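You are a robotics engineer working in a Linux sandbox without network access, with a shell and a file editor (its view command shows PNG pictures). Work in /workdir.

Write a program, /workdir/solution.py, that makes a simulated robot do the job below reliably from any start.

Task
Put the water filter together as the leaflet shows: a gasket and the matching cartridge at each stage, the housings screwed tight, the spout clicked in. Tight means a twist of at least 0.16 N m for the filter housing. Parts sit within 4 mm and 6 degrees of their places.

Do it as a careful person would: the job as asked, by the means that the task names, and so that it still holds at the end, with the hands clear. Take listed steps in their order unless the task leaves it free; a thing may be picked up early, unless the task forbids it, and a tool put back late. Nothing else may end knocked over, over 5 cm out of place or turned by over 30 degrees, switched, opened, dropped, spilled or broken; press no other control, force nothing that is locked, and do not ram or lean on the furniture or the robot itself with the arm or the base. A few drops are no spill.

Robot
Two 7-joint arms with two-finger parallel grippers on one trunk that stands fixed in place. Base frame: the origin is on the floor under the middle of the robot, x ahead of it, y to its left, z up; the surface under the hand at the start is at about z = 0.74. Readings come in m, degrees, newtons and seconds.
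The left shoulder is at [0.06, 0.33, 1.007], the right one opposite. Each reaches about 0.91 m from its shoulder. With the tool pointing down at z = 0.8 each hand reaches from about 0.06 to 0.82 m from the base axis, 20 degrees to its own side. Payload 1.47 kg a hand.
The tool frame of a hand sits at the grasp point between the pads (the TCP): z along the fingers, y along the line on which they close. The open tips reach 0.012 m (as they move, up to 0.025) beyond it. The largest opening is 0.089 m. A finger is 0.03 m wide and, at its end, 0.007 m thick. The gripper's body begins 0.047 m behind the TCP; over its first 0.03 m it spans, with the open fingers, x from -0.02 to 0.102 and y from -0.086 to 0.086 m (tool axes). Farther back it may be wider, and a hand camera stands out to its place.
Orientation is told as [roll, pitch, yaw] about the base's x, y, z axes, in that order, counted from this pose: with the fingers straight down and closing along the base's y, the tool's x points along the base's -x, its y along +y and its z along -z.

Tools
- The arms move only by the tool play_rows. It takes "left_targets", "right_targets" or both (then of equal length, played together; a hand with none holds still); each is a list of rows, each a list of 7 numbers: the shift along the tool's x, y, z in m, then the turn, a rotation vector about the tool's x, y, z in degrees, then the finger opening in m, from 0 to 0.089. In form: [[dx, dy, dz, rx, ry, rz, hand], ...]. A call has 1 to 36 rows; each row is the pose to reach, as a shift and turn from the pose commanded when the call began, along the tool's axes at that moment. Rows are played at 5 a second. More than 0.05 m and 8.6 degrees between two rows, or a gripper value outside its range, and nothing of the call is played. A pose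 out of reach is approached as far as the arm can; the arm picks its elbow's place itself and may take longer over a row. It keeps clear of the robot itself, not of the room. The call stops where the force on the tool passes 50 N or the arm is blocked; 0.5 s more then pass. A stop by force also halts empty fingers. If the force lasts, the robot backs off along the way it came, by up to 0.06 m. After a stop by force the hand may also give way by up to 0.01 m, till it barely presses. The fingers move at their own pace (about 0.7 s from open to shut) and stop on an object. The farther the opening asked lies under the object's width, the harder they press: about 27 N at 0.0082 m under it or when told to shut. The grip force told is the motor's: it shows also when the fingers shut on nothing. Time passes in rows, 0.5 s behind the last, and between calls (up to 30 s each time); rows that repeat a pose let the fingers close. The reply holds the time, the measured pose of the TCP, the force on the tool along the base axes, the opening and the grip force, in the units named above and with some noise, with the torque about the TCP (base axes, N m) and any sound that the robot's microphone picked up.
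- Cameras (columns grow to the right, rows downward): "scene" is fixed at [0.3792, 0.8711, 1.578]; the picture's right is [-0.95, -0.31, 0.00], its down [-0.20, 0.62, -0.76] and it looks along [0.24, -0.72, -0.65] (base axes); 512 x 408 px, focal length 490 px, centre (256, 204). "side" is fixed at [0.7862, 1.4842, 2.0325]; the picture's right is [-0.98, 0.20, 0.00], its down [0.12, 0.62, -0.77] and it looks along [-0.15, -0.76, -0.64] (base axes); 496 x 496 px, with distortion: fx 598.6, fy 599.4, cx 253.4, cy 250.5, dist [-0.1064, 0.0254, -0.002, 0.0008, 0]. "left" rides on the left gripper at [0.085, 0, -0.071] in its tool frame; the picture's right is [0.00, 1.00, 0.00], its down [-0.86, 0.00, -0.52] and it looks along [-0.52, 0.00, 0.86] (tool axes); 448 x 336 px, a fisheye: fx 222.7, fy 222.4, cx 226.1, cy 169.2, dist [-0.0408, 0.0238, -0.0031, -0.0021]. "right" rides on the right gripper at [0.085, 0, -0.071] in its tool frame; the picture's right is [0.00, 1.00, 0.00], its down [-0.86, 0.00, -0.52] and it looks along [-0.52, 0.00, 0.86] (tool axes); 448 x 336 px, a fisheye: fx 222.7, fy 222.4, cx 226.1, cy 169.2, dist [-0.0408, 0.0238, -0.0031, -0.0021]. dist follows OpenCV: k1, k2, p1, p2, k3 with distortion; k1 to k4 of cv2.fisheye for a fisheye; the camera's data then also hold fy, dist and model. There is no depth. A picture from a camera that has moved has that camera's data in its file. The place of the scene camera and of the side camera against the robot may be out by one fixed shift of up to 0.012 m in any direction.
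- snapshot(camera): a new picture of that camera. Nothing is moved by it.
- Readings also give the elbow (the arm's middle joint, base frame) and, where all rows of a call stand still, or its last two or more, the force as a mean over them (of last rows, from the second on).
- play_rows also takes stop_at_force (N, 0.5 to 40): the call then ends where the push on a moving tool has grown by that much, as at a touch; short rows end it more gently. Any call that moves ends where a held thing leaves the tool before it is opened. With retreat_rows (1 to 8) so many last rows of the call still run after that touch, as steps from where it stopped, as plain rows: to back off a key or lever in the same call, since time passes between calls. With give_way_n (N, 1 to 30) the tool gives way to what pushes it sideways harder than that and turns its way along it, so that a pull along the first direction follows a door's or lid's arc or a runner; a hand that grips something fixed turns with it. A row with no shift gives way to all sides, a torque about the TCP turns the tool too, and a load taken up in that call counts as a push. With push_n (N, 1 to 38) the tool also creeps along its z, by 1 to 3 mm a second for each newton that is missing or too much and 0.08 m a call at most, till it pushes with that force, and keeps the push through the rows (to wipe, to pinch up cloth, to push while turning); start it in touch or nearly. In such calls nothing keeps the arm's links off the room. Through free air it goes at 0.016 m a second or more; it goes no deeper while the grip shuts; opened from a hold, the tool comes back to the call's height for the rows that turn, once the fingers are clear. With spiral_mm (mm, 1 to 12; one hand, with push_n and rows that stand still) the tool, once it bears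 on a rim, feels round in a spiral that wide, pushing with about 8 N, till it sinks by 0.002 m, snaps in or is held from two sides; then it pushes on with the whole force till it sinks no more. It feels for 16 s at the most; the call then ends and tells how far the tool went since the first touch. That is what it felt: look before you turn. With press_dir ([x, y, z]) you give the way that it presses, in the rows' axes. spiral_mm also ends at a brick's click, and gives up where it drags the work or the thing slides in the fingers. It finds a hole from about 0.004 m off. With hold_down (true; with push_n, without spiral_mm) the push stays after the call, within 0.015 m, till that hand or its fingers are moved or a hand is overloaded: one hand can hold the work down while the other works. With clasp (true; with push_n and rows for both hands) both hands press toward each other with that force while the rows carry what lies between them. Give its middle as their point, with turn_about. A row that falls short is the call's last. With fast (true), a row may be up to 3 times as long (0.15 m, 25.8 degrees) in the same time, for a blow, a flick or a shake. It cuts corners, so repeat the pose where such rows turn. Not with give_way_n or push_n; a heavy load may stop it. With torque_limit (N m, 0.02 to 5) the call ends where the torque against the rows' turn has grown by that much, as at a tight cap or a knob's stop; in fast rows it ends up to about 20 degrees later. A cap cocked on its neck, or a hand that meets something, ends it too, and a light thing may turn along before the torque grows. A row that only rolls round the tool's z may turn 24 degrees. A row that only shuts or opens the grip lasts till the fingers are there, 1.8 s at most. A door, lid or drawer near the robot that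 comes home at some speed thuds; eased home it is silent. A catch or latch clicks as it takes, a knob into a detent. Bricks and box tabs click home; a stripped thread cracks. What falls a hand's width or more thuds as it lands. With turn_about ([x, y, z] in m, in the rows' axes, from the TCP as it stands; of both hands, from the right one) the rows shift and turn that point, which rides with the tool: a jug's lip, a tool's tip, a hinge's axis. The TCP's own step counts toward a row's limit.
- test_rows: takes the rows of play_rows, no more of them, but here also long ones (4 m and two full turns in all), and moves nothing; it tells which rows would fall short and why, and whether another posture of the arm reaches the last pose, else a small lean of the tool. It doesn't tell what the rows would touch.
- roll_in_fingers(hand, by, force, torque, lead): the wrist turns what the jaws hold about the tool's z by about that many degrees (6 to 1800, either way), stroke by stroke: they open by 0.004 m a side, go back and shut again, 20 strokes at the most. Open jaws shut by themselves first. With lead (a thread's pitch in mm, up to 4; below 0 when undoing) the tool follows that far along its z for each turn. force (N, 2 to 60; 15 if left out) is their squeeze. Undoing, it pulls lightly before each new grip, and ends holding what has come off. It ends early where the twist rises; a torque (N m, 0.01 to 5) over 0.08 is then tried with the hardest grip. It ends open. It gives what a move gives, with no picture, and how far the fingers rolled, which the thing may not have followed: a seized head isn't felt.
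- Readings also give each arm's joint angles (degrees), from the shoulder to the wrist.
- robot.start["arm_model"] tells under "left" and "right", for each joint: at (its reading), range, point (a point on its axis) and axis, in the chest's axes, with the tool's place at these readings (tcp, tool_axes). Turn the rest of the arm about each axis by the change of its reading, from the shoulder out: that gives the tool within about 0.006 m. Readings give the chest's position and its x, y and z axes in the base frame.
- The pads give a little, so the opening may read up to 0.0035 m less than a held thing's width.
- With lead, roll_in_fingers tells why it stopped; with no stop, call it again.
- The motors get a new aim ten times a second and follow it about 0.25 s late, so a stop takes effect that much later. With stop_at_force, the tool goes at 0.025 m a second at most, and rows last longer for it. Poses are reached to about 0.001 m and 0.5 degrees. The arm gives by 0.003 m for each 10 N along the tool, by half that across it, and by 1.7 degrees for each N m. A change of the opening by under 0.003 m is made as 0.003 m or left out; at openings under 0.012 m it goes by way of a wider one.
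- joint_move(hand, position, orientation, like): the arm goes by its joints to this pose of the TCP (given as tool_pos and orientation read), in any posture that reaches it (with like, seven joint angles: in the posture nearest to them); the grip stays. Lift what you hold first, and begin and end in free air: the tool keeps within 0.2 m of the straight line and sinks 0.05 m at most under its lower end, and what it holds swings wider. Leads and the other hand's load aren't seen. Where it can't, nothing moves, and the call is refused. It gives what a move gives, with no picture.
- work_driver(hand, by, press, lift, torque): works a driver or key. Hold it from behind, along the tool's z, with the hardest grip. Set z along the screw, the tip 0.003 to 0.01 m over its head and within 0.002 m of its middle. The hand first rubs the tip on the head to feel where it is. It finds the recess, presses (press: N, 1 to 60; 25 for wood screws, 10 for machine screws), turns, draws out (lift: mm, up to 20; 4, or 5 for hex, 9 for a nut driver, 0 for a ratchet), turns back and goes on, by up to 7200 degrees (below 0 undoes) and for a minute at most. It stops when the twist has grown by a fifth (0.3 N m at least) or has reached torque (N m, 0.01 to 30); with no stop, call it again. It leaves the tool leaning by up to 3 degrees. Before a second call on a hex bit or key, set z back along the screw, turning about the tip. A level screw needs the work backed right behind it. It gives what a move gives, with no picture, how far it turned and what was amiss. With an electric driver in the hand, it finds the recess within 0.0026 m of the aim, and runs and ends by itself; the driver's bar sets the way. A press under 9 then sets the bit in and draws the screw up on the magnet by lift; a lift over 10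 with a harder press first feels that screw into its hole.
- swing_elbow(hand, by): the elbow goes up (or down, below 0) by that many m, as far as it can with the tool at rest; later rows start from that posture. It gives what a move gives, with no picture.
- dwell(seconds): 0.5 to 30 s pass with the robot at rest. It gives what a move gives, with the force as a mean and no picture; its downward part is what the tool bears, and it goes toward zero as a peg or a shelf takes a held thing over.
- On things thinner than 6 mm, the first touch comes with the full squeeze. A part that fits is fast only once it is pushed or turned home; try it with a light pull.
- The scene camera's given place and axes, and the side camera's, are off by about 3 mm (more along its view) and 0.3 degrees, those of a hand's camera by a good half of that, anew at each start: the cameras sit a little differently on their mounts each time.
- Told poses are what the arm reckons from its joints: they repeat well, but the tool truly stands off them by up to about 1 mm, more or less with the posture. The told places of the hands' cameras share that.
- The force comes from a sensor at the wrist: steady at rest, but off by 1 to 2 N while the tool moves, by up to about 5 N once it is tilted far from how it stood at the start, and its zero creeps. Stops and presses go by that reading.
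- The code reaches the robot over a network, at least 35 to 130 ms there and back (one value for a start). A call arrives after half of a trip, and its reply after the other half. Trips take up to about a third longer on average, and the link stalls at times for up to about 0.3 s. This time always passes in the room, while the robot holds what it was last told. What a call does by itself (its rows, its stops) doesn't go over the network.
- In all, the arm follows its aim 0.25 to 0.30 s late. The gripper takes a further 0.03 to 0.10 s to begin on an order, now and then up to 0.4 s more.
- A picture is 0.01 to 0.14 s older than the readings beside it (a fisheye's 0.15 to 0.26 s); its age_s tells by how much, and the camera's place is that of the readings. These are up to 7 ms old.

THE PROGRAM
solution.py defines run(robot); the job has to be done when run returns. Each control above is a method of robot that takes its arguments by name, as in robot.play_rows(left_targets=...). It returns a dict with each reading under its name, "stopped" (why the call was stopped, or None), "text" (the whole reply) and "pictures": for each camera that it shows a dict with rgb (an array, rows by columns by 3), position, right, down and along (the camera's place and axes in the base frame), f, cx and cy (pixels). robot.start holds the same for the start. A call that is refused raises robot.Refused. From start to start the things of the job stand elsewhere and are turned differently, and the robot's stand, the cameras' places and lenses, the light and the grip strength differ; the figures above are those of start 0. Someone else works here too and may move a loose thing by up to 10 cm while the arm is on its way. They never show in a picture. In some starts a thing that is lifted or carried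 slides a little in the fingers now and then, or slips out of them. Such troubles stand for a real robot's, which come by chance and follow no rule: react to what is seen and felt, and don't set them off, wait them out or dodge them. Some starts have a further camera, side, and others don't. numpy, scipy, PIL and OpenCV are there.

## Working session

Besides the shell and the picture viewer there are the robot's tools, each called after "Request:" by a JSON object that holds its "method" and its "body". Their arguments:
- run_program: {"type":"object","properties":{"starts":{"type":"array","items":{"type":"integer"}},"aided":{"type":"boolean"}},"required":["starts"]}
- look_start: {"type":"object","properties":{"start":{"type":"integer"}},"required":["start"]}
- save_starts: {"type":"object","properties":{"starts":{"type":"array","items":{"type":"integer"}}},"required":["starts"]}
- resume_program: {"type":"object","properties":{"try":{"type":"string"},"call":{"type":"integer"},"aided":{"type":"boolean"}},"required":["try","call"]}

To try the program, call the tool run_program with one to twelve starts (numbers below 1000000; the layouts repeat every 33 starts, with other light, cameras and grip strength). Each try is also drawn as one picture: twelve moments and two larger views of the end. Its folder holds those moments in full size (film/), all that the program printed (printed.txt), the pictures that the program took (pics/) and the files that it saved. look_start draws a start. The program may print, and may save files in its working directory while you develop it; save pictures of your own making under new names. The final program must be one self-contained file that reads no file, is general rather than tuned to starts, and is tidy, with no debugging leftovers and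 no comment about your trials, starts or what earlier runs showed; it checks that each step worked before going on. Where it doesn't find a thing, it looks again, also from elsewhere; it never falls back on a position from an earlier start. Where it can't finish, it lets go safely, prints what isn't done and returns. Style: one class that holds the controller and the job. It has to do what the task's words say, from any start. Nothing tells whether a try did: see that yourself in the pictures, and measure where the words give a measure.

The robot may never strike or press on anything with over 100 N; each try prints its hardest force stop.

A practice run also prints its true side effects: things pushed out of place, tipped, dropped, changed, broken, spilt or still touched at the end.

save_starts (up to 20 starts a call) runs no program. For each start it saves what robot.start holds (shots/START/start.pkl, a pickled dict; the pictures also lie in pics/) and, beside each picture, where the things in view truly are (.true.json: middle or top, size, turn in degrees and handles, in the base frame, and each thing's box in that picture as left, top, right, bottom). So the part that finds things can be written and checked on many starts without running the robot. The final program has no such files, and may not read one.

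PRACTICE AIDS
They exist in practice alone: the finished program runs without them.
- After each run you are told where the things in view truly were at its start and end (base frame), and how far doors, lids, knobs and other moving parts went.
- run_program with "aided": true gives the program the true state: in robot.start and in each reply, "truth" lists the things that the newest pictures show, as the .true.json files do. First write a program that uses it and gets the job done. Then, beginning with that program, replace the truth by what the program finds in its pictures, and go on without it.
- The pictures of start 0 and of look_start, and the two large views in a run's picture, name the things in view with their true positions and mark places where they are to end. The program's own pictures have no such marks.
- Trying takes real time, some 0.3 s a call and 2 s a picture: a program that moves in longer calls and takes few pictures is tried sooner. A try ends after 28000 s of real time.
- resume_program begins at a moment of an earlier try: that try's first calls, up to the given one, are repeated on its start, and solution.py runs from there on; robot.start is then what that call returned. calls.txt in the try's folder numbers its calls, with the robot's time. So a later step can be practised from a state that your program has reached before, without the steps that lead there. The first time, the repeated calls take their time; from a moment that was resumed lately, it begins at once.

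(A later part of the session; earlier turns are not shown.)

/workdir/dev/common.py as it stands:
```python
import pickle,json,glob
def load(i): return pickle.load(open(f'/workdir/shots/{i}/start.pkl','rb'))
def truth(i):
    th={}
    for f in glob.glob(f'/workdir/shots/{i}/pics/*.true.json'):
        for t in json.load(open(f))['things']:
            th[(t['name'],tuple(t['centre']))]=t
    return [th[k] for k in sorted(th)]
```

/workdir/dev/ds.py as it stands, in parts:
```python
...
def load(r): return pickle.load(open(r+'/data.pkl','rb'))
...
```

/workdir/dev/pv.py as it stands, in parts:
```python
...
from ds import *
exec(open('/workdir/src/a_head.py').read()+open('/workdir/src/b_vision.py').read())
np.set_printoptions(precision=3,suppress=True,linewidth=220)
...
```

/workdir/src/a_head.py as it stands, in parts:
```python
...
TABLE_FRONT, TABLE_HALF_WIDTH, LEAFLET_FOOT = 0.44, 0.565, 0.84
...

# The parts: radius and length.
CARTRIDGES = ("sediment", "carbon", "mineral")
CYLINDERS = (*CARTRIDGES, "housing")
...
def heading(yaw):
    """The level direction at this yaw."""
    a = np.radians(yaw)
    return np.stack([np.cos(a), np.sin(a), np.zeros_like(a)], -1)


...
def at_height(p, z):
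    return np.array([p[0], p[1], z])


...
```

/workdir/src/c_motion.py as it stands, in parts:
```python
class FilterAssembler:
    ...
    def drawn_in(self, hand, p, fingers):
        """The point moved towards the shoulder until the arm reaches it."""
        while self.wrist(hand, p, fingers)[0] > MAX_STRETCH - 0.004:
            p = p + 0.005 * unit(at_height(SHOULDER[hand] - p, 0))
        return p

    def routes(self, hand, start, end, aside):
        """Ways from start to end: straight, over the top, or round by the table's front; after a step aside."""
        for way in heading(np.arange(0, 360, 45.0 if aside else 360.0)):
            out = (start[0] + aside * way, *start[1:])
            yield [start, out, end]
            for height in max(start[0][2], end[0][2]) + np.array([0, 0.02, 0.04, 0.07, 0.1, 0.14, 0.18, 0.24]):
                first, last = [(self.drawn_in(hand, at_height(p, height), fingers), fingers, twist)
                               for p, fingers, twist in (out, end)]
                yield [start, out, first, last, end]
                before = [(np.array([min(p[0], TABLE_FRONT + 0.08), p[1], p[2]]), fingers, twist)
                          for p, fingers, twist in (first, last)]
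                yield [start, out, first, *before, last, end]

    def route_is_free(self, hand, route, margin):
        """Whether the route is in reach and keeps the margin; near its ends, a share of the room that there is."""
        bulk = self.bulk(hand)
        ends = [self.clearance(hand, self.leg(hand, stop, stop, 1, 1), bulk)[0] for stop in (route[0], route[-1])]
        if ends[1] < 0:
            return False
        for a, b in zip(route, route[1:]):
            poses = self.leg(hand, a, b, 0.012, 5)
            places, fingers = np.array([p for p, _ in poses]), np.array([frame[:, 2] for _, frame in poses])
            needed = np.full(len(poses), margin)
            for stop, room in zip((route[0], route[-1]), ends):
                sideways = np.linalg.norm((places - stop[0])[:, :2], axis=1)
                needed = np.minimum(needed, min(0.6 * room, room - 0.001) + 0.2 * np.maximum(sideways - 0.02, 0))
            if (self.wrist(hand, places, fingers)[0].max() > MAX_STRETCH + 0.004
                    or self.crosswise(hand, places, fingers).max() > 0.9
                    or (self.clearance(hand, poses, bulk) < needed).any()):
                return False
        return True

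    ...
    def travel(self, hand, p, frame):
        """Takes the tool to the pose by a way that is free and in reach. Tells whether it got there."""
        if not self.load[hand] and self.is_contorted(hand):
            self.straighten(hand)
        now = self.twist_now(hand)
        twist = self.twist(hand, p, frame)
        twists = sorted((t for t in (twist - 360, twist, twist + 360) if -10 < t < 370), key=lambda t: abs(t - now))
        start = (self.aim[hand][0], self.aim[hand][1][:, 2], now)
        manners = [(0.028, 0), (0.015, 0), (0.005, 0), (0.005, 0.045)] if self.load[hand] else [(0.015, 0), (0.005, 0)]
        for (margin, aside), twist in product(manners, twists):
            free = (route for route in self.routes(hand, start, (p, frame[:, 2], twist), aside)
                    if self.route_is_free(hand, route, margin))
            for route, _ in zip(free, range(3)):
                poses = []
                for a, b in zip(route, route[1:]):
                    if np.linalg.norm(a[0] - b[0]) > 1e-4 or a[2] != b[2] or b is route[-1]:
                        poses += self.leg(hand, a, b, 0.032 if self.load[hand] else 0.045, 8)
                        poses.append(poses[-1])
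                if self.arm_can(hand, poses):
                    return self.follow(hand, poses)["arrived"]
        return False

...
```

```bash
cd /workdir && cat src/f_job.py; cat dev/m6.py dev/m6.sh dev/mk2.sh dev/mk.sh
```

```text
    # ------------------------------------------------------------------ the job

    def seen_at(self, kind, y, views):
        """The part that the views show in or on this place of the base; None if they show none.

        One view doesn't tell the height of a tall part, which then is the one that was felt.
        """
        seat, others = self.seat(kind, y), self.things()
        parts, spread = [seat], (0.002, 0.002, 0.0005, 1, 1, 1)
        if kind == "gasket" or len(views) > 1:
            parts.append(new_part(kind, seat.foot + 0.006 * UP, seat.axes))
            spread = (0.003, 0.003, 0.004, 5, 5, 1)
        if kind == "gasket":
            parts += [new_part(kind, seat.foot + 0.008 * UP + off * heading(yaw), turn(heading(yaw + 90), 18))
                      for off, yaw in product((0.002, 0.007, 0.012), np.arange(0, 360, 45.0))]
        part = best_fit(parts, views, spread, others)
        return part if self.borne_out(part, views, others) else None

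    def sits(self, part, y):
        off = middle(part) - middle(self.seat(part.kind, y))
        is_fast = part.kind != "spout" or "snap" in self.heard
        return is_fast and max(np.hypot(*off[:2]), abs(off[2])) < 0.004 and lean_of(part) < 6

    def nearer_hand(self, y):
        return "left" if self.on_base(y, TABLE)[1] > 0 else "right"

    def fit(self, kind, y, put_in):
        """Brings a part to its place and puts it in, unless one that was lost from sight is there already."""
        part = None
        self.loose = [thing for thing in self.loose if not self.is_round_boss(thing, y)]
        if self.missing(kind):
            hand, target = self.nearer_hand(y), middle(self.seat(kind, y))
            views = [view for yaw in (-30, 30) for view in self.look_at(hand, target, yaw, 0.25, 55)]
            part = self.seen_at(kind, y, views)
        if not part:
            hand = self.bring(self.berth(kind, y))
            put_in(hand, y)
            self.let_go(hand)
            part = self.seen_at(kind, y, [self.look(hand)])
        if part and kind == "gasket" and not self.sits(part, y):
            part = self.ease_down(part, y)
        if not part or not self.sits(part, y):
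            self.loose += [part] if part and kind != "gasket" else []
            raise RuntimeError(f"the {kind} is not seen to sit in its place")
        self.fitted.append(moved(self.seat(kind, y), inverse(pose_of(self.base))))

    def lower_tips(self, hand, z, step):
        """Lowers the load till the fingertips are at this height."""
        spheres, (p, frame) = gripper_spheres(self.gap(hand)), self.pose(hand)
        tips = p[2] + (spheres[:, :3] @ frame[2] - spheres[:, 3]).min()
        self.lower(hand, self.held(hand).foot[2] - (tips - z), step)

    def put_gasket_in(self, hand, y):
        """A ring that is held across is an oval, and round again once it is down over the spigot.

        One that is held by its wall is let go just over the boss, where the inner finger meets the spigot.
        """
        by_wall = grasp_of(self.load[hand]) == WALL
        if not by_wall:
            self.lower_tips(hand, BOSS_TOP + 0.003, 0.005)
            self.glide(hand, rest=2)
            if self.gap(hand) < 0.05:
                raise RuntimeError("the gasket isn't round")
        self.inspect_load(hand)
        self.settle(hand, *self.upright_at(hand, self.on_base(y, self.held(hand).foot[2])))
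        self.lower_tips(hand, SPIGOT_TOP - 0.004 if by_wall else BASE_TOP + 0.002, 0.002)

    def ease_down(self, ring, y):
        """Nudges the low side of a ring that hangs on its boss inwards and presses it down. Gives the ring as it is."""
        def tips_at(p, z, gap):
            return at_height(p, z + tip_reach(gap))

        hand, low = self.nearer_hand(y), unit(at_height(ring.axes[:, 2], 0))
        wide, snug, narrow = 0.066, 0.0575, 0.047
        frame = min((tool_frame(bearing(low) + spin) for spin in (90, -90)),
                    key=lambda frame: abs(self.twist(hand, ring.foot, frame) - 180))
        self.opening[hand] = wide
        if not self.look_from(hand, tips_at(ring.foot, 0.83, wide), frame):
            raise RuntimeError("the gasket is out of reach")
        self.check_base(hand)
        boss = self.on_base(y, TABLE)
        self.glide(hand, tips_at(ring.foot, BASE_TOP + 0.002, snug), step=0.005, stop_at_force=4)
        self.opening[hand] = snug
        self.glide(hand, tips_at(boss - 0.0025 * low, BASE_TOP + 0.002, snug), step=0.002, rest=2)
        self.opening[hand] = wide - 0.002
        self.glide(hand, tips_at(boss, BASE_TOP + 0.002, snug), rest=1)
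        self.shift(hand, 0.025 * UP, step=0.01)
        self.set_fingers(hand, narrow)
        self.glide(hand, tips_at(boss, BASE_TOP + 0.004, narrow), step=0.003, stop_at_force=4)
        self.withdraw(hand, 0.03)
        self.opening[hand] = OPENINGS["gasket"][0]
        self.withdraw(hand, 0.03)
        return self.seen_at("gasket", y, [self.look(hand)])

    def sink(self, hand, z, margin):
        """Lowers the load to its seat at this height; where it bears on a rim just above, it feels for the way in."""
        self.lower(hand, z + 0.025, step=0.005)
        if z + margin < self.lower(hand, z - 0.008) < z + 0.022:
            self.glide(hand, rest=4, push_n=8, spiral_mm=4, press_dir=self.down(hand))
        if self.held(hand).foot[2] > z + margin:
            raise RuntimeError(f"the {self.load[hand].kind} doesn't go down to its seat")

    def put_cartridge_in(self, hand, _):
        self.sink(hand, BOSS_TOP, 0.007)

    def put_housing_on(self, hand, _):
        self.sink(hand, HEIGHTS["housing"][1], 0.0022)

    def find_socket(self, hand):
        """Touches the socket's rim with the spout, then tries places round its middle till the stem goes in.

        The stem's place is well known along the line on which the fingers close, and less well across it.
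        """
        closing = unit(at_height(self.aim[hand][1][:, 1], 0))
        across, over = np.cross(UP, closing), self.on_base(SOCKET, SOCKET_TOP + 0.006)
        self.settle(hand, *self.upright_at(hand, at_height(over + 0.008 * closing, HEIGHTS["spout"][0])))
        self.touch(hand, SOCKET_TOP)
        for i, j in sorted(product(range(-4, 5), (0, 1, -1)), key=lambda place: np.hypot(place[0], 1.5 * place[1])):
            self.shift(hand, (over[2] - self.held(hand).foot[2]) * UP)
            self.settle(hand, *self.upright_at(hand, over + 0.0018 * (i * across + j * closing)))
            if self.lower(hand, SOCKET_TOP - 0.008, force=8) < SOCKET_TOP - 0.006:
                self.lower(hand, SOCKET_TOP - 0.02)
                return
        raise RuntimeError("the spout doesn't go into its socket")

    def put_spout_in(self, hand, _):
        self.find_socket(hand)
        self.heard = ""
        for _ in range(3):
            if "snap" not in self.heard:
                self.glide(hand, rest=5, push_n=19, press_dir=self.down(hand))
        self.shift(hand, ARM_GIVE * self.readings[hand + "_wrist_force"][2] * UP, step=0.004)
        if "snap" not in self.heard:
            raise RuntimeError("the spout doesn't click in")

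    def fit_gasket(self, stage):
        self.fit("gasket", STAGES[stage], self.put_gasket_in)

    def fit_cartridge(self, stage):
        self.fit(self.cartridges[stage], STAGES[stage], self.put_cartridge_in)

    def fit_housing(self, stage):
        self.fit("housing", STAGES[stage], self.put_housing_on)

    def fit_spout(self):
        self.fit("spout", SOCKET, self.put_spout_in)

    def screw_housing(self, stage):
        y, z = STAGES[stage], HEIGHTS["housing"][1] + SIZE["housing"][1] - 0.012
        hand = self.nearer_hand(y)
        frame = tool_frame(bearing(self.on_base(y, z) - SHOULDER[hand]) + 270)
        self.park(other(hand))
        self.opening[hand] = OPENINGS["housing"][0]
        if not self.travel(hand, self.on_base(y, z + 0.05), frame):
            raise RuntimeError("the housing is out of reach")
        self.check_base(hand)
        self.close_on(hand, "housing", self.on_base(y, z), frame)
        reply = self.command("roll_in_fingers", hand=hand, by=1800, force=20, torque=TIGHT_TORQUE, lead=THREAD_PITCH)
        self.aim[hand], self.opening[hand] = self.pose(hand), OPENINGS["housing"][0]
        self.withdraw(hand)
        self.rolled[y] += abs(reply["fingers rolled"])
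        if "torque asked for" not in (reply["stopped"] or "") or self.rolled[y] < 0.75 * THREAD_ANGLE:
            raise RuntimeError("the housing isn't screwed down")

    def recover(self):
        """Takes the hands up and away from whatever went wrong."""
        for hand in HANDS:
            if self.load[hand]:
                if self.held(hand).foot[2] < HEIGHTS[self.load[hand].kind][0] - 0.002:
                    self.shift(hand, self.lift_for(self.held(hand)) * UP, step=0.01)
            elif self.aim[hand][0][2] < 1.0:
                if self.grips(hand):
                    self.set_fingers(hand, min(WIDE_OPEN, self.gap(hand) + 0.018))
                self.withdraw(hand, 0.08)

    def attempt(self, step, *arguments):
        """Runs a step till it works, within reason, shunning the poses in which it failed. Tells whether it did."""
        troubles, self.setbacks = (RuntimeError, ValueError, self.robot.Refused), []
        for _ in range(10):
            try:
                step(*arguments)
                return True
            except troubles as trouble:
                print(f"Trouble: {trouble}.")
            self.setbacks += [(hand, *self.aim[hand]) for hand in HANDS]
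            with suppress(*troubles):
                self.recover()
        return False

    def clear_hands(self, put_away):
        for hand in HANDS:
            if self.load[hand]:
                put_away(hand)
            self.park(hand)

    def steps(self):
        stages = list(enumerate(("left", "middle", "right")))
        return [("find the parts", self.survey),
                *[(f"seat the {name} gasket", self.fit_gasket, i) for i, name in stages[::-1]],
                *[(f"seat the {name} cartridge", self.fit_cartridge, i) for i, name in stages[::-1]],
                *[(f"{verb} the {name} housing", step, i) for i, name in stages
                  for verb, step in (("put on", self.fit_housing), ("tighten", self.screw_housing))],
                ("click the spout in", self.fit_spout)]

    def assemble(self):
        steps = self.steps()
        while steps and self.attempt(*steps[0][1:]):
            steps.pop(0)
        if not any(self.attempt(self.clear_hands, put_away) for put_away in (self.set_down, self.lay_down)):
            steps.append(("take the hands clear",))
        left_over = ", ".join(step[0] for step in steps)
        print(f"Not done: {left_over}." if steps else "The water filter is put together.")
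import sys; A_=sys.argv[:]; sys.argv=sys.argv[:2]
from mock import *
class N(M):
    on=False
    def prove_hold(s,h,b):
        s.on=True; s.hi=0; s.L=0; s.top=0; s.way=[]
        try: return super().prove_hold(h,b)
        finally: s.on=False; s.tr.append((b.kind[0],s.hi,s.L,s.top,s.way))
    def follow(s,h,poses,**k):
        if s.on and s.load[h]:
            F=np.array([s.held(h).foot]+[moved(s.load[h],p).foot for p in poses]); d=np.linalg.norm(np.diff(F,axis=0),axis=1)
            s.hi+=d[F[1:,2]>0.812].sum(); s.L+=d.sum(); s.top=max(s.top,F[:,2].max())
            if len(poses)>6 and not k: s.way+=[(int(1000*f[0]),int(1000*(f[1]-s.table_middle)),int(1000*f[2])) for f,g in zip(F,F[1:]) if np.linalg.norm(f-g)<1e-6]
        return super().follow(h,poses,**k)
tot=[]
for i in eval(sys.argv[1]):
    rng=np.random.default_rng(i); r=Rob(common.load(i)); c=N(r); r.c=c; c.out=[]; c.tr=[]; c.loose=world(i,rng); c.table_middle=BY.get(i,-.012); c.base=new_part('base',[.645,c.table_middle,TABLE])
    t0=time.process_time()
    import io,contextlib
    with contextlib.redirect_stdout(io.StringIO()) as o: c.assemble()
    print(i,'' if 'together' in o.getvalue() and 'Trouble' not in o.getvalue() else o.getvalue(),'cpu %d'%(time.process_time()-t0),*['%s%d'%(t[0],1000*t[3]-740) for t in c.tr],'x'*c.out.count('x'),end=' | ')
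    if len(A_)>2:
        for t in c.tr: print('\n   ',t[0],t[4],end='')
    tot+=c.tr
for k in 'h','msc': T=[t for t in tot if t[0] in k]; print('\n',k,'n',len(T),'high share %.2f'%np.mean([t[1]>0 for t in T]),'mean high length %.3f'%np.mean([t[1] for t in T]),'length %.3f'%np.mean([t[2] for t in T]),end='')
print()
cd /workdir/dev; (python3 -W ignore m6.py "range(0,33,2)" > /tmp/a.txt & python3 -W ignore m6.py "range(1,33,2)" > /tmp/b.txt; wait); cat /tmp/a.txt /tmp/b.txt
#!/bin/bash
cd /workdir/dev; (python3 -W ignore mock.py "list($1)[::2]" $2 > /tmp/m0a.txt & python3 -W ignore mock.py "list($1)[1::2]" $2 > /tmp/m0b.txt; wait); cat /tmp/m0a.txt /tmp/m0b.txt | grep -v "put together" | cut -c1-220
#!/bin/bash
cd /workdir; cat src/[a-f]_*.py "$@" > solution.py && python3 -m pyflakes solution.py 2>/dev/null; python3 -c "import ast;ast.parse(open('/workdir/solution.py').read())"; wc -l solution.py
```

```bash
cd /workdir && cat dev/mock.py && cd dev && python3 -W ignore m6.py "[0,1,2,3,4,5]" v
```

```text
import sys,time,glob; sys.path.insert(0,'/workdir/dev')
import common
exec(''.join(open(f).read() for f in sorted(glob.glob('/workdir/src/[a-f]_*.py'))))
np.set_printoptions(precision=3,suppress=True,linewidth=220)
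def wrapped(a): return (a+180)%360-180
class Rob:
    class Refused(Exception): pass
    def __init__(s,st):
        s.start={k:v for k,v in st.items() if k!='pictures'}; s.r=dict(s.start); s.t=0
    def test_rows(s,**k): return {'text':'ok'}
    def play_rows(s,**k):
        h='left' if 'left_targets' in k else 'right'; R=np.array(k[h+'_targets']); assert len(R)<=36
        d=np.diff(np.vstack([np.zeros(7),R]),axis=0); assert np.linalg.norm(d[:,:3],axis=1).max()<0.05
        rot=Rotation.from_rotvec(np.vstack([np.zeros(3),R[:,3:6]]),degrees=True); assert np.degrees((rot[:-1].inv()*rot[1:]).magnitude()).max()<8.6
        c=s.c; p,F=c.pose(h); tw=c.twist_now(h)
        for row in R:
            q=p+F@row[:3]; G=F@Rotation.from_rotvec(row[3:6],degrees=True).as_matrix(); tw+=wrapped(c.twist(h,q,G)-tw)
        s.set(h,q,G,tw); s.t+=0.2*len(R)+0.8
        g=R[-1,6]; w={v[1]:v[2] for v in OPENINGS.values()}; s.r[h+'_finger_gap']=0.054 if g==0.0335 and abs(q[0]-0.645)<0.02 and q[2]<0.825 and c.load[h] and abs(q[1]-c.table_middle)<0.14 else w.get(g,g); s.r[h+'_finger_force']=(3 if g==0.0335 else 20)*(g in w)
        return dict(s.r,stopped=None,text='',time_s=s.t,heard='snap')
    def set(s,h,q,G,tw):
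        s.r[h+'_tool_pos']=q; s.r[h+'_orientation']=Rotation.from_matrix(G@FINGERS_DOWN).as_euler('xyz',degrees=True); s.r[h+'_joint angles']=[0,0,0,90,0,65,(tw-180)*(1 if h=='left' else -1)]
    def roll_in_fingers(s,**k): s.t+=80; return dict(s.r,stopped='the twist at the wrist rose to the torque asked for',text='',**{'fingers rolled':1080})
class M(FilterAssembler):
    def look(s,h): return 1
    def check_base(s,h): return [1]
    def touch(s,h,level):
        s.shift(h,(level-s.held(h).foot[2])*UP); return 0.
    def locate(s,p,v): return True
    def inspect_load(s,h): return True
    def load_has_shifted(s,h,v): return False
    def seen_at(s,k,y,v): return s.seat(k,y)
    def sits(s,p,y): return True
    def survey(s): s.cartridges=list(CARTRIDGES)
    def lower(s,h,z,*a,**k):
        kind=s.load[h].kind; return super().lower(h,max(z,TABLE if z<TABLE else HEIGHTS[kind][1]),*a,**k)
    def close_on(s,h,kind,p,F):
        s.out.append('%s%s:%d'%('W' if kind==WALL else kind[0],h[0].upper(),angle_between(F[:,2],-UP))); super().close_on(h,kind,p,F)
    def set_down(s,h): s.out.append('RELAY(%d)'%angle_between(s.load[h].axes[:,2],-UP)); super().set_down(h)
    def travel(s,h,p,F,**k):
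        ok=super().travel(h,p,F,**k)
        if not ok: s.out.append('x')
        return ok
def world(i,rng):
    T=common.truth(i); out=[]
    for t in T:
        n=t['name']; c=np.array(t['centre'],float); k=next((k for k in SIZE if k in n),None)
        if k=='spout':
            p=new_part(k,at_height(c,0.743)+0.031*heading(t['yaw']+90),turn(UP,t['yaw']+90)@turn([0,-1,0],2)); ax=turn(UP,t['yaw']+90); out+=[p,new_part('tray',p.foot-ax@SPOUT_HOLDER,ax)]
        elif k=='gasket': out.append(new_part(k,at_height(c,RIB_TOP),turn(UP,t['yaw']+90)))
        elif k and t['tilt']<45: out.append(new_part(k,at_height(c,TRAY_FLOOR)))
        elif k: out.append(('L',k,c,t['yaw']))
    G=[p for p in out if getattr(p,'kind','')=='gasket']; m=np.mean([g.foot for g in G],0); out.append(new_part('tray',at_height(m,TABLE)+G[0].axes@[0.038,0,0],G[0].axes))
    P=[p for p in out if not isinstance(p,tuple)]
    for _,k,c,yaw in [p for p in out if isinstance(p,tuple)]:
        for _ in range(500):
            ax=turn(UP,rng.uniform(0,360) if len(sys.argv)>2 else yaw)@turn([0,-1,0],90); p=new_part(k,c-ax[:,2]*0.0605,ax); sp=part_spheres(p)
            if len(sys.argv)<3 or all((distance_to(q,sp[:,:3])-sp[:,3]).min()>(-0.003 if q.kind=='tray' else 0.003) for q in P): break
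        P.append(p)
    return P
BY={0:-.012,1:-.012,2:.088,3:.088,4:.088,8:.088,9:.038,11:.038,12:-.062,15:.088,16:.038,17:-.112,18:-.062,19:.038,31:-.112,32:-.062}
if __name__=='__main__':
  for i in eval(sys.argv[1]):
    rng=np.random.default_rng(i+1000*int(sys.argv[2]) if len(sys.argv)>2 else i)
    r=Rob(common.load(i)); c=M(r); r.c=c; c.out=[]; c.loose=world(i,rng); c.table_middle=BY.get(i,-.012); c.base=new_part('base',[.645,c.table_middle,TABLE])
    L=[round(bearing(p.axes[:,2])) for p in c.loose if lean_of(p)>45]
    t=time.process_time()
    try: c.assemble()
    except RuntimeError as e: c.out.append('FAIL '+str(e))
    print(i,L,'t %d cpu %d'%(r.t,time.process_time()-t),*c.out,flush=True)
0  cpu 11 m48 c48 s48 h208 h171 h268  | 
    m [(756, 449, 788), (520, 448, 788), (520, -67, 788), (525, -67, 788), (525, -67, 768)]
    c [(767, 255, 788), (518, 256, 788), (519, 12, 788), (525, 12, 788), (525, 12, 768)]
    s [(775, 314, 788), (519, 314, 788), (520, 92, 788), (525, 92, 788), (525, 92, 768)]
    h [(745, -265, 948), (525, 91, 948), (525, 91, 768)]
    h [(744, -351, 908), (524, 12, 908), (524, 12, 768)]
    h [(640, -450, 1008), (525, -68, 1008), (525, -68, 768)]1  cpu 12 m48 c48 s48 h208 h71 h-740 h28  | 
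    m [(750, 408, 788), (519, 408, 788), (520, -67, 788), (524, -68, 788), (524, -68, 768)]
    c [(731, 280, 788), (520, 280, 788), (520, 12, 788), (525, 12, 788), (525, 12, 768)]
    s [(754, 344, 788), (520, 344, 788), (520, 92, 788), (525, 92, 788), (525, 92, 768)]
    h [(743, -334, 948), (525, 91, 948), (525, 91, 768)]
    h [(767, -419, 808), (520, -417, 808), (520, 12, 808), (524, 12, 808), (524, 12, 768)]
    h []
    h [(525, -68, 768)]2  cpu 13 m48 c48 s48 h-740 h28 h183 h-740 h28  | 
    m [(748, 404, 788), (519, 403, 788), (520, -87, 788), (525, -88, 788), (525, -88, 768)]
    c [(756, 221, 788), (520, 221, 788), (520, 62, 788), (525, 62, 788), (525, 62, 768)]
    s [(730, 296, 788), (520, 296, 788), (520, 132, 788), (525, 132, 788), (525, 132, 768)]
    h []
    h [(524, -88, 768), (525, 132, 768), (525, 132, 768), (525, 132, 768)]
    h [(740, -419, 908), (525, 62, 908), (525, 62, 768)]
    h []
    h []3  cpu 14 m48 c48 s48 h-740 h28 h180 h-740 h28 x | 
    m [(721, 447, 788), (520, 447, 788), (520, -88, 788), (525, -88, 788), (525, -88, 768)]
    c [(718, 279, 788), (520, 279, 788), (520, 62, 788), (525, 62, 788), (525, 62, 768)]
    s [(736, 340, 788), (520, 340, 788), (520, 132, 788), (525, 132, 788), (525, 132, 768)]
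    h []
    h [(524, -88, 768), (525, 132, 768), (525, 132, 768), (525, 132, 768)]
    h [(747, -374, 908), (525, 62, 908), (525, 62, 768)]
    h []
    h []4  cpu 12 m48 c48 s48 h-740 h28 h208 h-740 h28  | 
    m [(731, 420, 788), (520, 420, 788), (520, -88, 788), (525, -88, 788), (525, -88, 768)]
    c [(744, 260, 788), (520, 260, 788), (520, 62, 788), (525, 62, 788), (525, 62, 768)]
    s [(744, 348, 788), (520, 348, 788), (520, 132, 788), (525, 132, 788), (525, 132, 768)]
    h []
    h [(524, -88, 768), (525, 132, 768), (525, 132, 768), (525, 132, 768)]
    h [(747, -365, 948), (525, 62, 948), (525, 62, 768)]
    h []
    h []5  cpu 7 m48 c48 s48 h208 h98 h-740 h28  | 
    m [(752, 392, 788), (520, 391, 788), (520, -67, 788), (525, -67, 788), (525, -67, 768)]
    c [(725, 218, 788), (520, 218, 788), (520, 12, 788), (525, 12, 788), (525, 12, 768)]
    s [(736, 324, 788), (520, 324, 788), (520, 92, 788), (525, 92, 788), (525, 92, 768)]
    h [(769, -284, 948), (525, 92, 948), (525, 92, 768)]
    h [(757, -363, 838), (519, -363, 838), (520, 11, 838), (525, 12, 838), (525, 12, 768)]
    h []
    h [(525, -68, 768)]
 h n 26 high share 0.35 mean high length 0.249 length 0.375
 msc n 18 high share 0.00 mean high length 0.000 length 0.630
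```

```bash
cd /workdir && cat src/d_seeing.py
```

```text
    # ------------------------------------------------------------------ seeing

    def look(self, hand):
        picture = self.command("snapshot", camera=hand)["pictures"][hand]
        view = new_view(picture, self.pose(hand), self.gap(hand))
        remount(view, self.mounting[hand])
        return view

    def look_from(self, hand, p, frame):
        """The view from this pose in a list, which is empty if the hand can't get there."""
        self.park(other(hand))
        return [self.look(hand)] if self.travel(hand, self.drawn_in(hand, p, frame[:, 2]), frame) else []

    def look_at(self, hand, target, yaw, distance, steepness):
        """Looks at the target from `steepness` above the level, clear of the fingers."""
        frame = tool_frame(yaw, max(0.0, 70 - steepness))
        eye = target + distance * (np.sin(np.radians(steepness)) * UP - np.cos(np.radians(steepness)) * heading(yaw))
        return self.look_from(hand, eye - frame @ CAMERA_PLACE, frame)

    def occluders(self, part):
        return self.things(part) + [self.held(hand) for hand in HANDS if self.load[hand]]

    def borne_out(self, part, views, others, searching=False):
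        """Whether the views prove the part. More is asked in a search than in a look at where it should be."""
        if not views:
            return False
        if not searching:
            return score_of(part, views, others) > PROOF[part.kind][2]
        (share, edges, contrast), (least_edges, least_contrast, _) = evidence(part, views, others), PROOF[part.kind]
        is_unmistakable = part.kind == "housing" and edges > 0.66
        return share > 0.15 and (is_unmistakable or edges > least_edges and contrast > least_contrast)

    def known(self, kind):
        return [thing for thing in self.loose if thing.kind == kind]

    def forget(self, part):
        self.loose = [thing for thing in self.loose if thing is not part]

    def tray_under(self, p):
        return next((tray for tray in self.known("tray") if distance_to(tray, at_height(p, TABLE)) < 0.001), None)

    def floor_under(self, points):
        """The height of the table, or of the base or tray on it, under each point."""
        return TABLE + np.max([high * (plan < 0) for thing in (self.base, *self.known("tray"))
                               for plan, _, high in prisms_of(thing, *local_coordinates(thing, points))], 0)

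    def rest(self, part):
        """Lets a ring, or a round part that seems about upright, come to rest on what is under it."""
        tray, level = self.tray_under(part.foot), lean_of(part) < 6
        square = tray.axes if tray else np.eye(3)
        if level:
            part.foot, part.axes = at_height(middle(part), part.foot[2]), square
        rim = part.foot + 0.9 * SIZE[part.kind][0] * heading(np.arange(0, 360, 5.0)) @ part.axes.T
        floor = self.floor_under(rim)
        if part.kind == "gasket":
            part.axes = turn_between(UP, part.axes[:, 2]) @ square
            part.foot[2] += max((rise for rise in floor - rim[:, 2] if abs(rise) < 0.005), default=0.0)
        elif level:
            part.foot[2] = min((floor.min(), RIB_TOP if tray else BOSS_TOP), key=lambda z: abs(z - part.foot[2]))

    def locate(self, part, views):
        """Fits a resting thing to the views, and tells whether it is really there."""
        others, in_holder = self.occluders(part), part.kind == "spout" and lean_of(part) < 25
        if part.kind in ("base", "tray"):
            refine(part, views, (0.004, 0.004, 0, 0, 0, 2), (6, 3, 2, 2), others)
        elif in_holder and lean_of(part) < 6:
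            refine(part, views, (0.002, 0.002, 0.0005, 1, 1, 3), (3, 2, 2), others)
        else:
            if len(views) > 1:
                if part.kind == "gasket":
                    rings = [part] + [new_part("gasket", part.foot, turn(way, 13)) for way in heading(ALL_ROUND[::4])]
                    part.foot, part.axes = pose_of(best_fit(rings, views, (0.005, 0.005, 0.004, 6, 6, 1), others))
                for _ in range(1 + (lean_of(part) > 45)):
                    refine(part, views, (0.005, 0.005, 0.003, 4, 4, 6), others=others)
                self.rest(part)
            refine(part, views, (0.003, 0.003, 0.0002, 0, 0, 3 * (lean_of(part) > 45)), others=others)
        return self.borne_out(part, views, others, searching=len(views) > 1 and not in_holder)

    def crowds(self, part):
        """Whether the thing would lie where another one is, on the table's edge or in the leaflet."""
        if part.kind == "tray":
            return any(distance_to(thing, part.foot) < 0.05 for thing in (self.base, *self.known("tray")))
        spheres, centre, brink = part_spheres(part), middle(part), TABLE_FRONT + 0.027 - 0.022 * abs(part.axes[0, 2])
        if not brink < centre[0] < LEAFLET_FOOT - 0.014 or spheres[:, 0].max() > LEAFLET_FOOT + 0.004:
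            return True
        return any(np.linalg.norm(middle(thing) - centre) < 0.02
                   or (distance_to(thing, spheres[:, :3]) - spheres[:, 3]).min() < -0.004
                   for thing in self.things() if thing.kind != "tray")

    def hangs_in_air(self, part):
        """Whether a cartridge or housing would rest on nothing. One that lies needs a support under each half."""
        if part.kind not in CYLINDERS:
            return False
        spheres = part_spheres(part)
        gaps = self.room(spheres[:, :3]) - spheres[:, 3]
        return any(share.min() > 0.008 for share in np.array_split(gaps, 2 if lean_of(part) > 45 else 1))

    def is_plausible(self, part):
        return not self.crowds(part) and not self.hangs_in_air(part)

    def candidates(self, kind, scans):
        """Where a thing of this kind may be, each with the views that show the place."""
        if kind == "spout":
            for tray, (views, low, high) in product(self.known("tray"), scans):
                if (low < tray.foot[:2]).all() and (tray.foot[:2] < high).all():
                    for foot, lean in ((SPOUT_HOLDER, 2), (SPOUT_HOLDER + [0.004, 0, 0.016], 16)):
                        yield moved(new_part(kind, foot, turn([0, -1, 0], lean)), pose_of(tray)), views
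        found = [(score, part, views) for views, low, high in scans for score, part in guesses(kind, views, low, high)]
        tried = []
        for _, part, views in sorted(found, key=lambda entry: -entry[0])[:300]:
            is_new = all(np.linalg.norm(middle(part) - p) > 0.008 for p in tried)
            if is_new and len(tried) < 12 and self.is_plausible(part):
                tried.append(middle(part))
                yield part, views

    def take_stock(self, scans):
        """Checks the known things against the scans, and looks in them for the missing ones."""
        for thing, (views, low, high) in product(list(self.loose), scans):
            if (low < thing.foot[:2]).all() and (thing.foot[:2] < high).all() and not self.locate(thing, views):
                self.forget(thing)
        for kind in COUNT:
            for part, views in self.candidates(kind, scans) if self.missing(kind) else ():
                if self.locate(part, views) and self.is_plausible(part):
                    if kind == "housing" and lean_of(part) > 45 and has_cap_at_foot(part, views):
                        part = new_part(kind, along(part, SIZE[kind][1]), part.axes * [1, -1, -1])
                        self.locate(part, views)
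                    self.loose.append(part)
                if not self.missing(kind):
                    break

    def missing(self, kind):
        accounted_for = self.loose + self.fitted + [load for load in self.load.values() if load]
        return COUNT[kind] - sum(thing.kind == kind for thing in accounted_for)

    def scan(self, offset, yaws, distance, ahead):
        """Views of one part of the table from several sides, and the corners of that part."""
        y = self.table_middle + offset
        hand = "left" if y > 0 else "right"
        centre = np.array([ahead if offset else ahead - 0.08, y, 0.77])
        views = [view for yaw in yaws for view in self.look_at(hand, centre, side_of(hand) * yaw, distance, 62)]
        if len(views) < 2:
            raise RuntimeError("the table can't be looked over")
        return views, np.array([TABLE_FRONT + 0.005, y - 0.2]), np.array([LEAFLET_FOOT + 0.02, y + 0.2])

    def search(self, kind, near):
        """Looks over the table, first round `near`, till all things of this kind are found.

        Each search begins from other sides than the one before.
        """
        offsets = sorted((-0.35, 0, 0.35), key=lambda offset: abs(self.table_middle + offset - near[1]))
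        self.viewpoints = self.viewpoints[::-1]
        for viewpoints, offset in product(self.viewpoints[::-1], offsets):
            if self.missing(kind):
                self.take_stock([self.scan(offset, *viewpoints)])
        if not self.known(kind):
            raise RuntimeError(f"no {kind} is to be found")

    def find_base(self, hand):
        side = side_of(hand)
        for y, yaw in ((0.1, 0), (0.2, -20), (0.0, 20)):
            views = self.look_from(hand, np.array([0.48, side * y, 1.03]), tool_frame(side * yaw, 12))
            bases = [new_part("base", *pose_of(self.base))] if self.base else []
            bases += [base for _, base in guesses("base", views, (0.5, -0.25), (0.8, 0.25))[:5]] if views else []
            others = self.occluders(self.base)
            for base in bases:
                refine(base, views, (0.01, 0.01, 0, 0, 0, 3), (8, 5, 3, 2), others)
            bases = [base for base in bases if self.borne_out(base, views, others, searching=True)]
            if bases:
                self.base = max(bases, key=lambda base: score_of(base, views, others))
                return views
        raise RuntimeError("the filter's base is not to be found")

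    def check_base(self, hand):
        """Fits the base anew to what this hand sees of it, which also takes out most of the arm's own error."""
        views = [self.look(hand)]
        if evidence(self.base, views, self.occluders(self.base))[0] > 0.2 and not self.locate(self.base, views):
            self.find_base(hand)
            raise RuntimeError("the base is not where it was")
        return views

    def fit_load(self, hand, views, slides, swings, play):
        """The best fit of the load to the views, among these slides and swings in the fingers, and its score."""
        (p, frame), others = self.pose(hand), self.things()
        pads, across = p + 0.012 * frame[:, 2], frame[:, 1]
        parts = [moved(self.load[hand], (pads + swung @ (p - pads - slide * UP), swung @ frame))
                 for slide, swung in product(slides, [turn(across, swing) for swing in swings])]
        sideways = unit(np.cross(across, parts[0].axes[:, 2]))
        part = best_fit(parts, views, (0.0025, 0.0007, play, 0.7, 2.5, 0.5), others,
                        np.c_[sideways, across, np.cross(sideways, across)])
        return moved(part, inverse((p, frame))), score_of(part, views, others)

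    def load_has_shifted(self, hand, views):
        """Whether the load has plainly slid or swung in the fingers; if so, it is known anew."""
        score = self.fit_load(hand, views, [0], [0], 0.001)[1]
        if score < PROOF[self.load[hand].kind][2] + 0.1:
            load, better = self.fit_load(hand, views, np.arange(-0.006, 0.031, 0.006), range(-40, 41, 5), 0.003)
            if better > max(score + 0.25, PROOF[load.kind][2]):
                self.load[hand] = load
                return True
        return False

    def inspect_load(self, hand):
        """Finds how the load really sits in the fingers. Tells whether that is about as it was.

        The fingers hide the spout, and the palm a part that is held by its side: the other hand looks at those too.
        """
        load, views = self.load[hand], [self.look(hand)]
        if load.kind == "spout" or angle_between(load.axes[:, 2], -UP) > 35:
            for view in self.look_at(other(hand), middle(self.held(hand)), 58 * side_of(hand), 0.32, 30):
                mask_gripper(view, self.pose(hand), self.gap(hand))
                views.append(view)
            self.park(other(hand))
        shifted = load.kind != "gasket" and self.load_has_shifted(hand, views)
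        if load.kind == "gasket":
            fitted, score = self.fit_load(hand, views, (0, 0.005, -0.005), (0, -6, 6, -14, 14), 0.003)
        elif len(views) > 1:
            fitted, score = self.fit_load(hand, views, (0, -0.006, 0.006, -0.012, 0.012), (0, -3, 3, -7, 7), 0.003)
        else:
            fitted, score = self.fit_load(hand, views, [0], [0], 0.0005)
        if score > PROOF[load.kind][2]:
            self.load[hand] = fitted
        return not shifted

    def calibrate(self, hand):
        """Finds the base, and how the camera really sits on the hand, by turning the hand over the base."""
        views = self.find_base(hand)
        self.table_middle = self.base.foot[1]
        side = side_of(hand)
        p = np.array([self.base.foot[0] - 0.025, self.table_middle + side * 0.05, 0.925])
        frames = [tool_frame(bearing(p - SHOULDER[hand]) + 180 + side * twist) for twist in range(160, -161, -80)]
        views += self.look_from(hand, p, frames[0])
        views += [self.look(hand) for frame in frames[1:] if self.swing_to(hand, p, frame)]
        spread = (0.01, 0.01, 0.0007, 0.2, 0.2, 3)
        self.mounting[hand] += refine(self.base, views, spread, (8, 5, 3, 2, 2), camera_spread=1)
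        self.base = new_part("base", at_height(self.base.foot, TABLE), turn(UP, bearing(self.base.axes[:, 0])))
        if len(views) < 4 or not self.borne_out(self.base, views, (), searching=True):
            raise RuntimeError(f"the {hand} camera doesn't agree with its hand")

    def read_labels(self):
        """The cartridge that each stage takes, by the coloured marks on the base's front, or else as on the leaflet."""
        marks = np.array([[self.on_base(stage + y, z, -BASE_HALF[0]) for y in (0.029, 0.033) for z in (0.756, 0.76)]
                          for stage in STAGES])
        for hand, yaw in (("left", 0), ("left", -20), ("right", 15)):
            for view in self.look_at(hand, marks.mean((0, 1)), yaw, 0.22, 40):
                pixels = project(view, marks)
                light, blue = (sample(image, pixels).mean(1) for image in (view.rgb.max(-1), view.maps["blue"]))
                darkest = np.argmin(light + 255 * (blue == blue.max()))
                if blue.max() > 0.5 and light[darkest] < 0.6 * light.max():
                    return [{darkest: "carbon", blue.argmax(): "mineral"}.get(i, "sediment") for i in range(3)]
        return CARTRIDGES

    def survey(self):
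        scans = []
        for hand, offset in (("right", -0.35), ("left", 0.35)):
            self.calibrate(hand)
            scans.append(self.scan(offset, *VIEWPOINTS[0]))
        self.take_stock(scans)
        self.cartridges = self.read_labels()
```

```bash
cd /workdir && cp -r src src_044 && cd dev && cat ed.py && python3 - <<'EOF'
import re
p='/workdir/src/c_motion.py'
s=open(p).read()
old=s[s.index("    def routes(self"):s.index("    def route_is_free")]
new='''    def routes(self, hand, start, end, aside, rises):
        """Ways from start to end: straight, over the top, or round by the table's front; after a step aside."""
        for way in heading(np.arange(0, 360, 45.0 if aside else 360.0)):
            out = (start[0] + aside * way, *start[1:])
            yield [start, out, end]
            for height in max(start[0][2], end[0][2]) + np.array(rises):
                first, last = [(self.drawn_in(hand, at_height(p, height), fingers), fingers, twist)
                               for p, fingers, twist in (out, end)]
                yield [start, out, first, last, end]
                for detour in DETOURS if self.load[hand] and not aside else [0]:
                    beside = (self.drawn_in(hand, first[0] + [0, detour, 0], first[1]), *first[1:])
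                    before = [(np.array([min(p[0], TABLE_FRONT + 0.08), p[1], p[2]]), fingers, twist)
                              for p, fingers, twist in (beside, last)]
                    yield [start, out, first, beside, *before, last, end]

'''
s=s.replace(old,new)
old=s[s.index("        manners = [(0.028"):s.index("                    if self.route_is_free(hand, route, margin))")]
new='''        for (margin, *manner), twist in product(LOADED_MANNERS if self.load[hand] else EMPTY_MANNERS, twists):
            free = (route for route in self.routes(hand, start, (p, frame[:, 2], twist), *manner)
'''
s=s.replace(old,new)
open(p,'w').write(s)
p='/workdir/src/a_head.py'
s=open(p).read()
old="# The parts: radius and length.\n"
new='''# The manners of travel, in the order in which they are tried: the room to keep, a first step aside, and how far to rise.
# A load rather makes a detour to the left or right than goes high, so that it can't fall far.
RISES, DETOURS = (0, 0.02, 0.04, 0.07, 0.1, 0.14, 0.18, 0.24), (0, 0.05, -0.05, 0.1, -0.1, 0.15, -0.15)
EMPTY_MANNERS = ((0.015, 0, RISES), (0.005, 0, RISES))
LOADED_MANNERS = ((0.028, 0, RISES[:3]), (0.015, 0, RISES[1:3]), (0.028, 0, RISES[3:]), *EMPTY_MANNERS,
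                  (0.005, 0.045, RISES))

'''+old
s=s.replace(old,new)
open(p,'w').write(s)
EOF
time bash m6.sh
```

```text
def sub(path, old, new, count=1):
    s=open(path).read()
    assert old in s, (path, old[:70])
    open(path,'w').write(s.replace(old,new,count))
def between(path, a, b, new):
    s=open(path).read(); i=s.index(a); j=s.index(b,i) if b else len(s)
    open(path,'w').write(s[:i]+new+s[j:])
A,B,C,D,E,F=['/workdir/src/'+n for n in('a_head.py','b_vision.py','c_motion.py','d_seeing.py','e_handling.py','f_job.py')]
0  cpu 7 m48 c48 s48 h48 h71 h48  | 2  cpu 13 m48 c48 s48 h-740 h28 h63 h-740 h28  | 4  cpu 13 m48 c48 s48 h-740 h28 h68 h-740 h28  | 6  cpu 9 m48 c48 s48 h68 h70 h48 x | 8  cpu 11 m48 c48 s48 h-740 h28 h68 h48  | 10  cpu 8 m48 c48 s48 h68 h48 h48  | 12  cpu 9 m48 c48 s48 h68 h68 h48 x | 14  cpu 10 m48 c48 s48 h68 h48 h48  | 16  cpu 7 m48 c48 s48 h68 h48 h48  | 18  cpu 9 m48 c48 s48 h68 h68 h-740 h28  | 20  cpu 10 m48 c48 s48 h68 h51 h68  | 22  cpu 8 m48 c48 s48 h68 h48 h-740 h28  | 24  cpu 11 m48 c48 s48 h68 h68 h48 x | 26  cpu 10 m48 c48 s48 h48 h50 h-740 h28  | 28  cpu 10 m48 c48 s48 h98 h-740 h28 h-740 h28  | 30  cpu 15 m48 c48 s48 h98 h-740 h28 h-740 h28  | 32  cpu 9 m48 c48 s48 h68 h98 h-740 h28  | 
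 h n 64 high share 0.05 mean high length 0.039 length 0.463
 msc n 51 high share 0.00 mean high length 0.000 length 0.644
1  cpu 9 m48 c48 s48 h98 h71 h-740 h28  | 3  cpu 13 m28 c48 s48 h-740 h28 h60 h-740 h28 x | 5  cpu 8 m48 c48 s48 h68 h68 h-740 h28  | 7  cpu 8 m48 c48 s48 h68 h71 h48  | 9  cpu 10 m48 c48 s48 h98 h48 h-740 h28  | 11  cpu 9 m48 c48 s48 h68 h68 h48  | 13  cpu 13 m48 c48 s48 h98 h-740 h28 h-740 h28  | 15  cpu 11 m28 c48 s48 h-740 h28 h68 h68  | 17  cpu 7 m48 c48 s48 h68 h48 h48  | 19  cpu 7 m48 c48 s48 h69 h85 h48  | 21  cpu 8 m48 c48 s48 h98 h71 h-740 h28  | 23  cpu 10 m48 c48 s48 h68 h68 h-740 h28  | 25  cpu 11 m48 c48 s48 h98 h51 h-740 h28  | 27  cpu 12 m48 c48 s48 h68 h48 h-740 h28  | 29  cpu 9 m48 c48 s48 h48 h71 h-740 h28  | 31  cpu 9 m48 c48 s48 h68 h48 h-740 h28 x | 
 h n 62 high share 0.10 mean high length 0.062 length 0.445
 msc n 48 high share 0.00 mean high length 0.000 length 0.638
real	2m58.910s
user	5m39.687s
sys	0m0.109s
```

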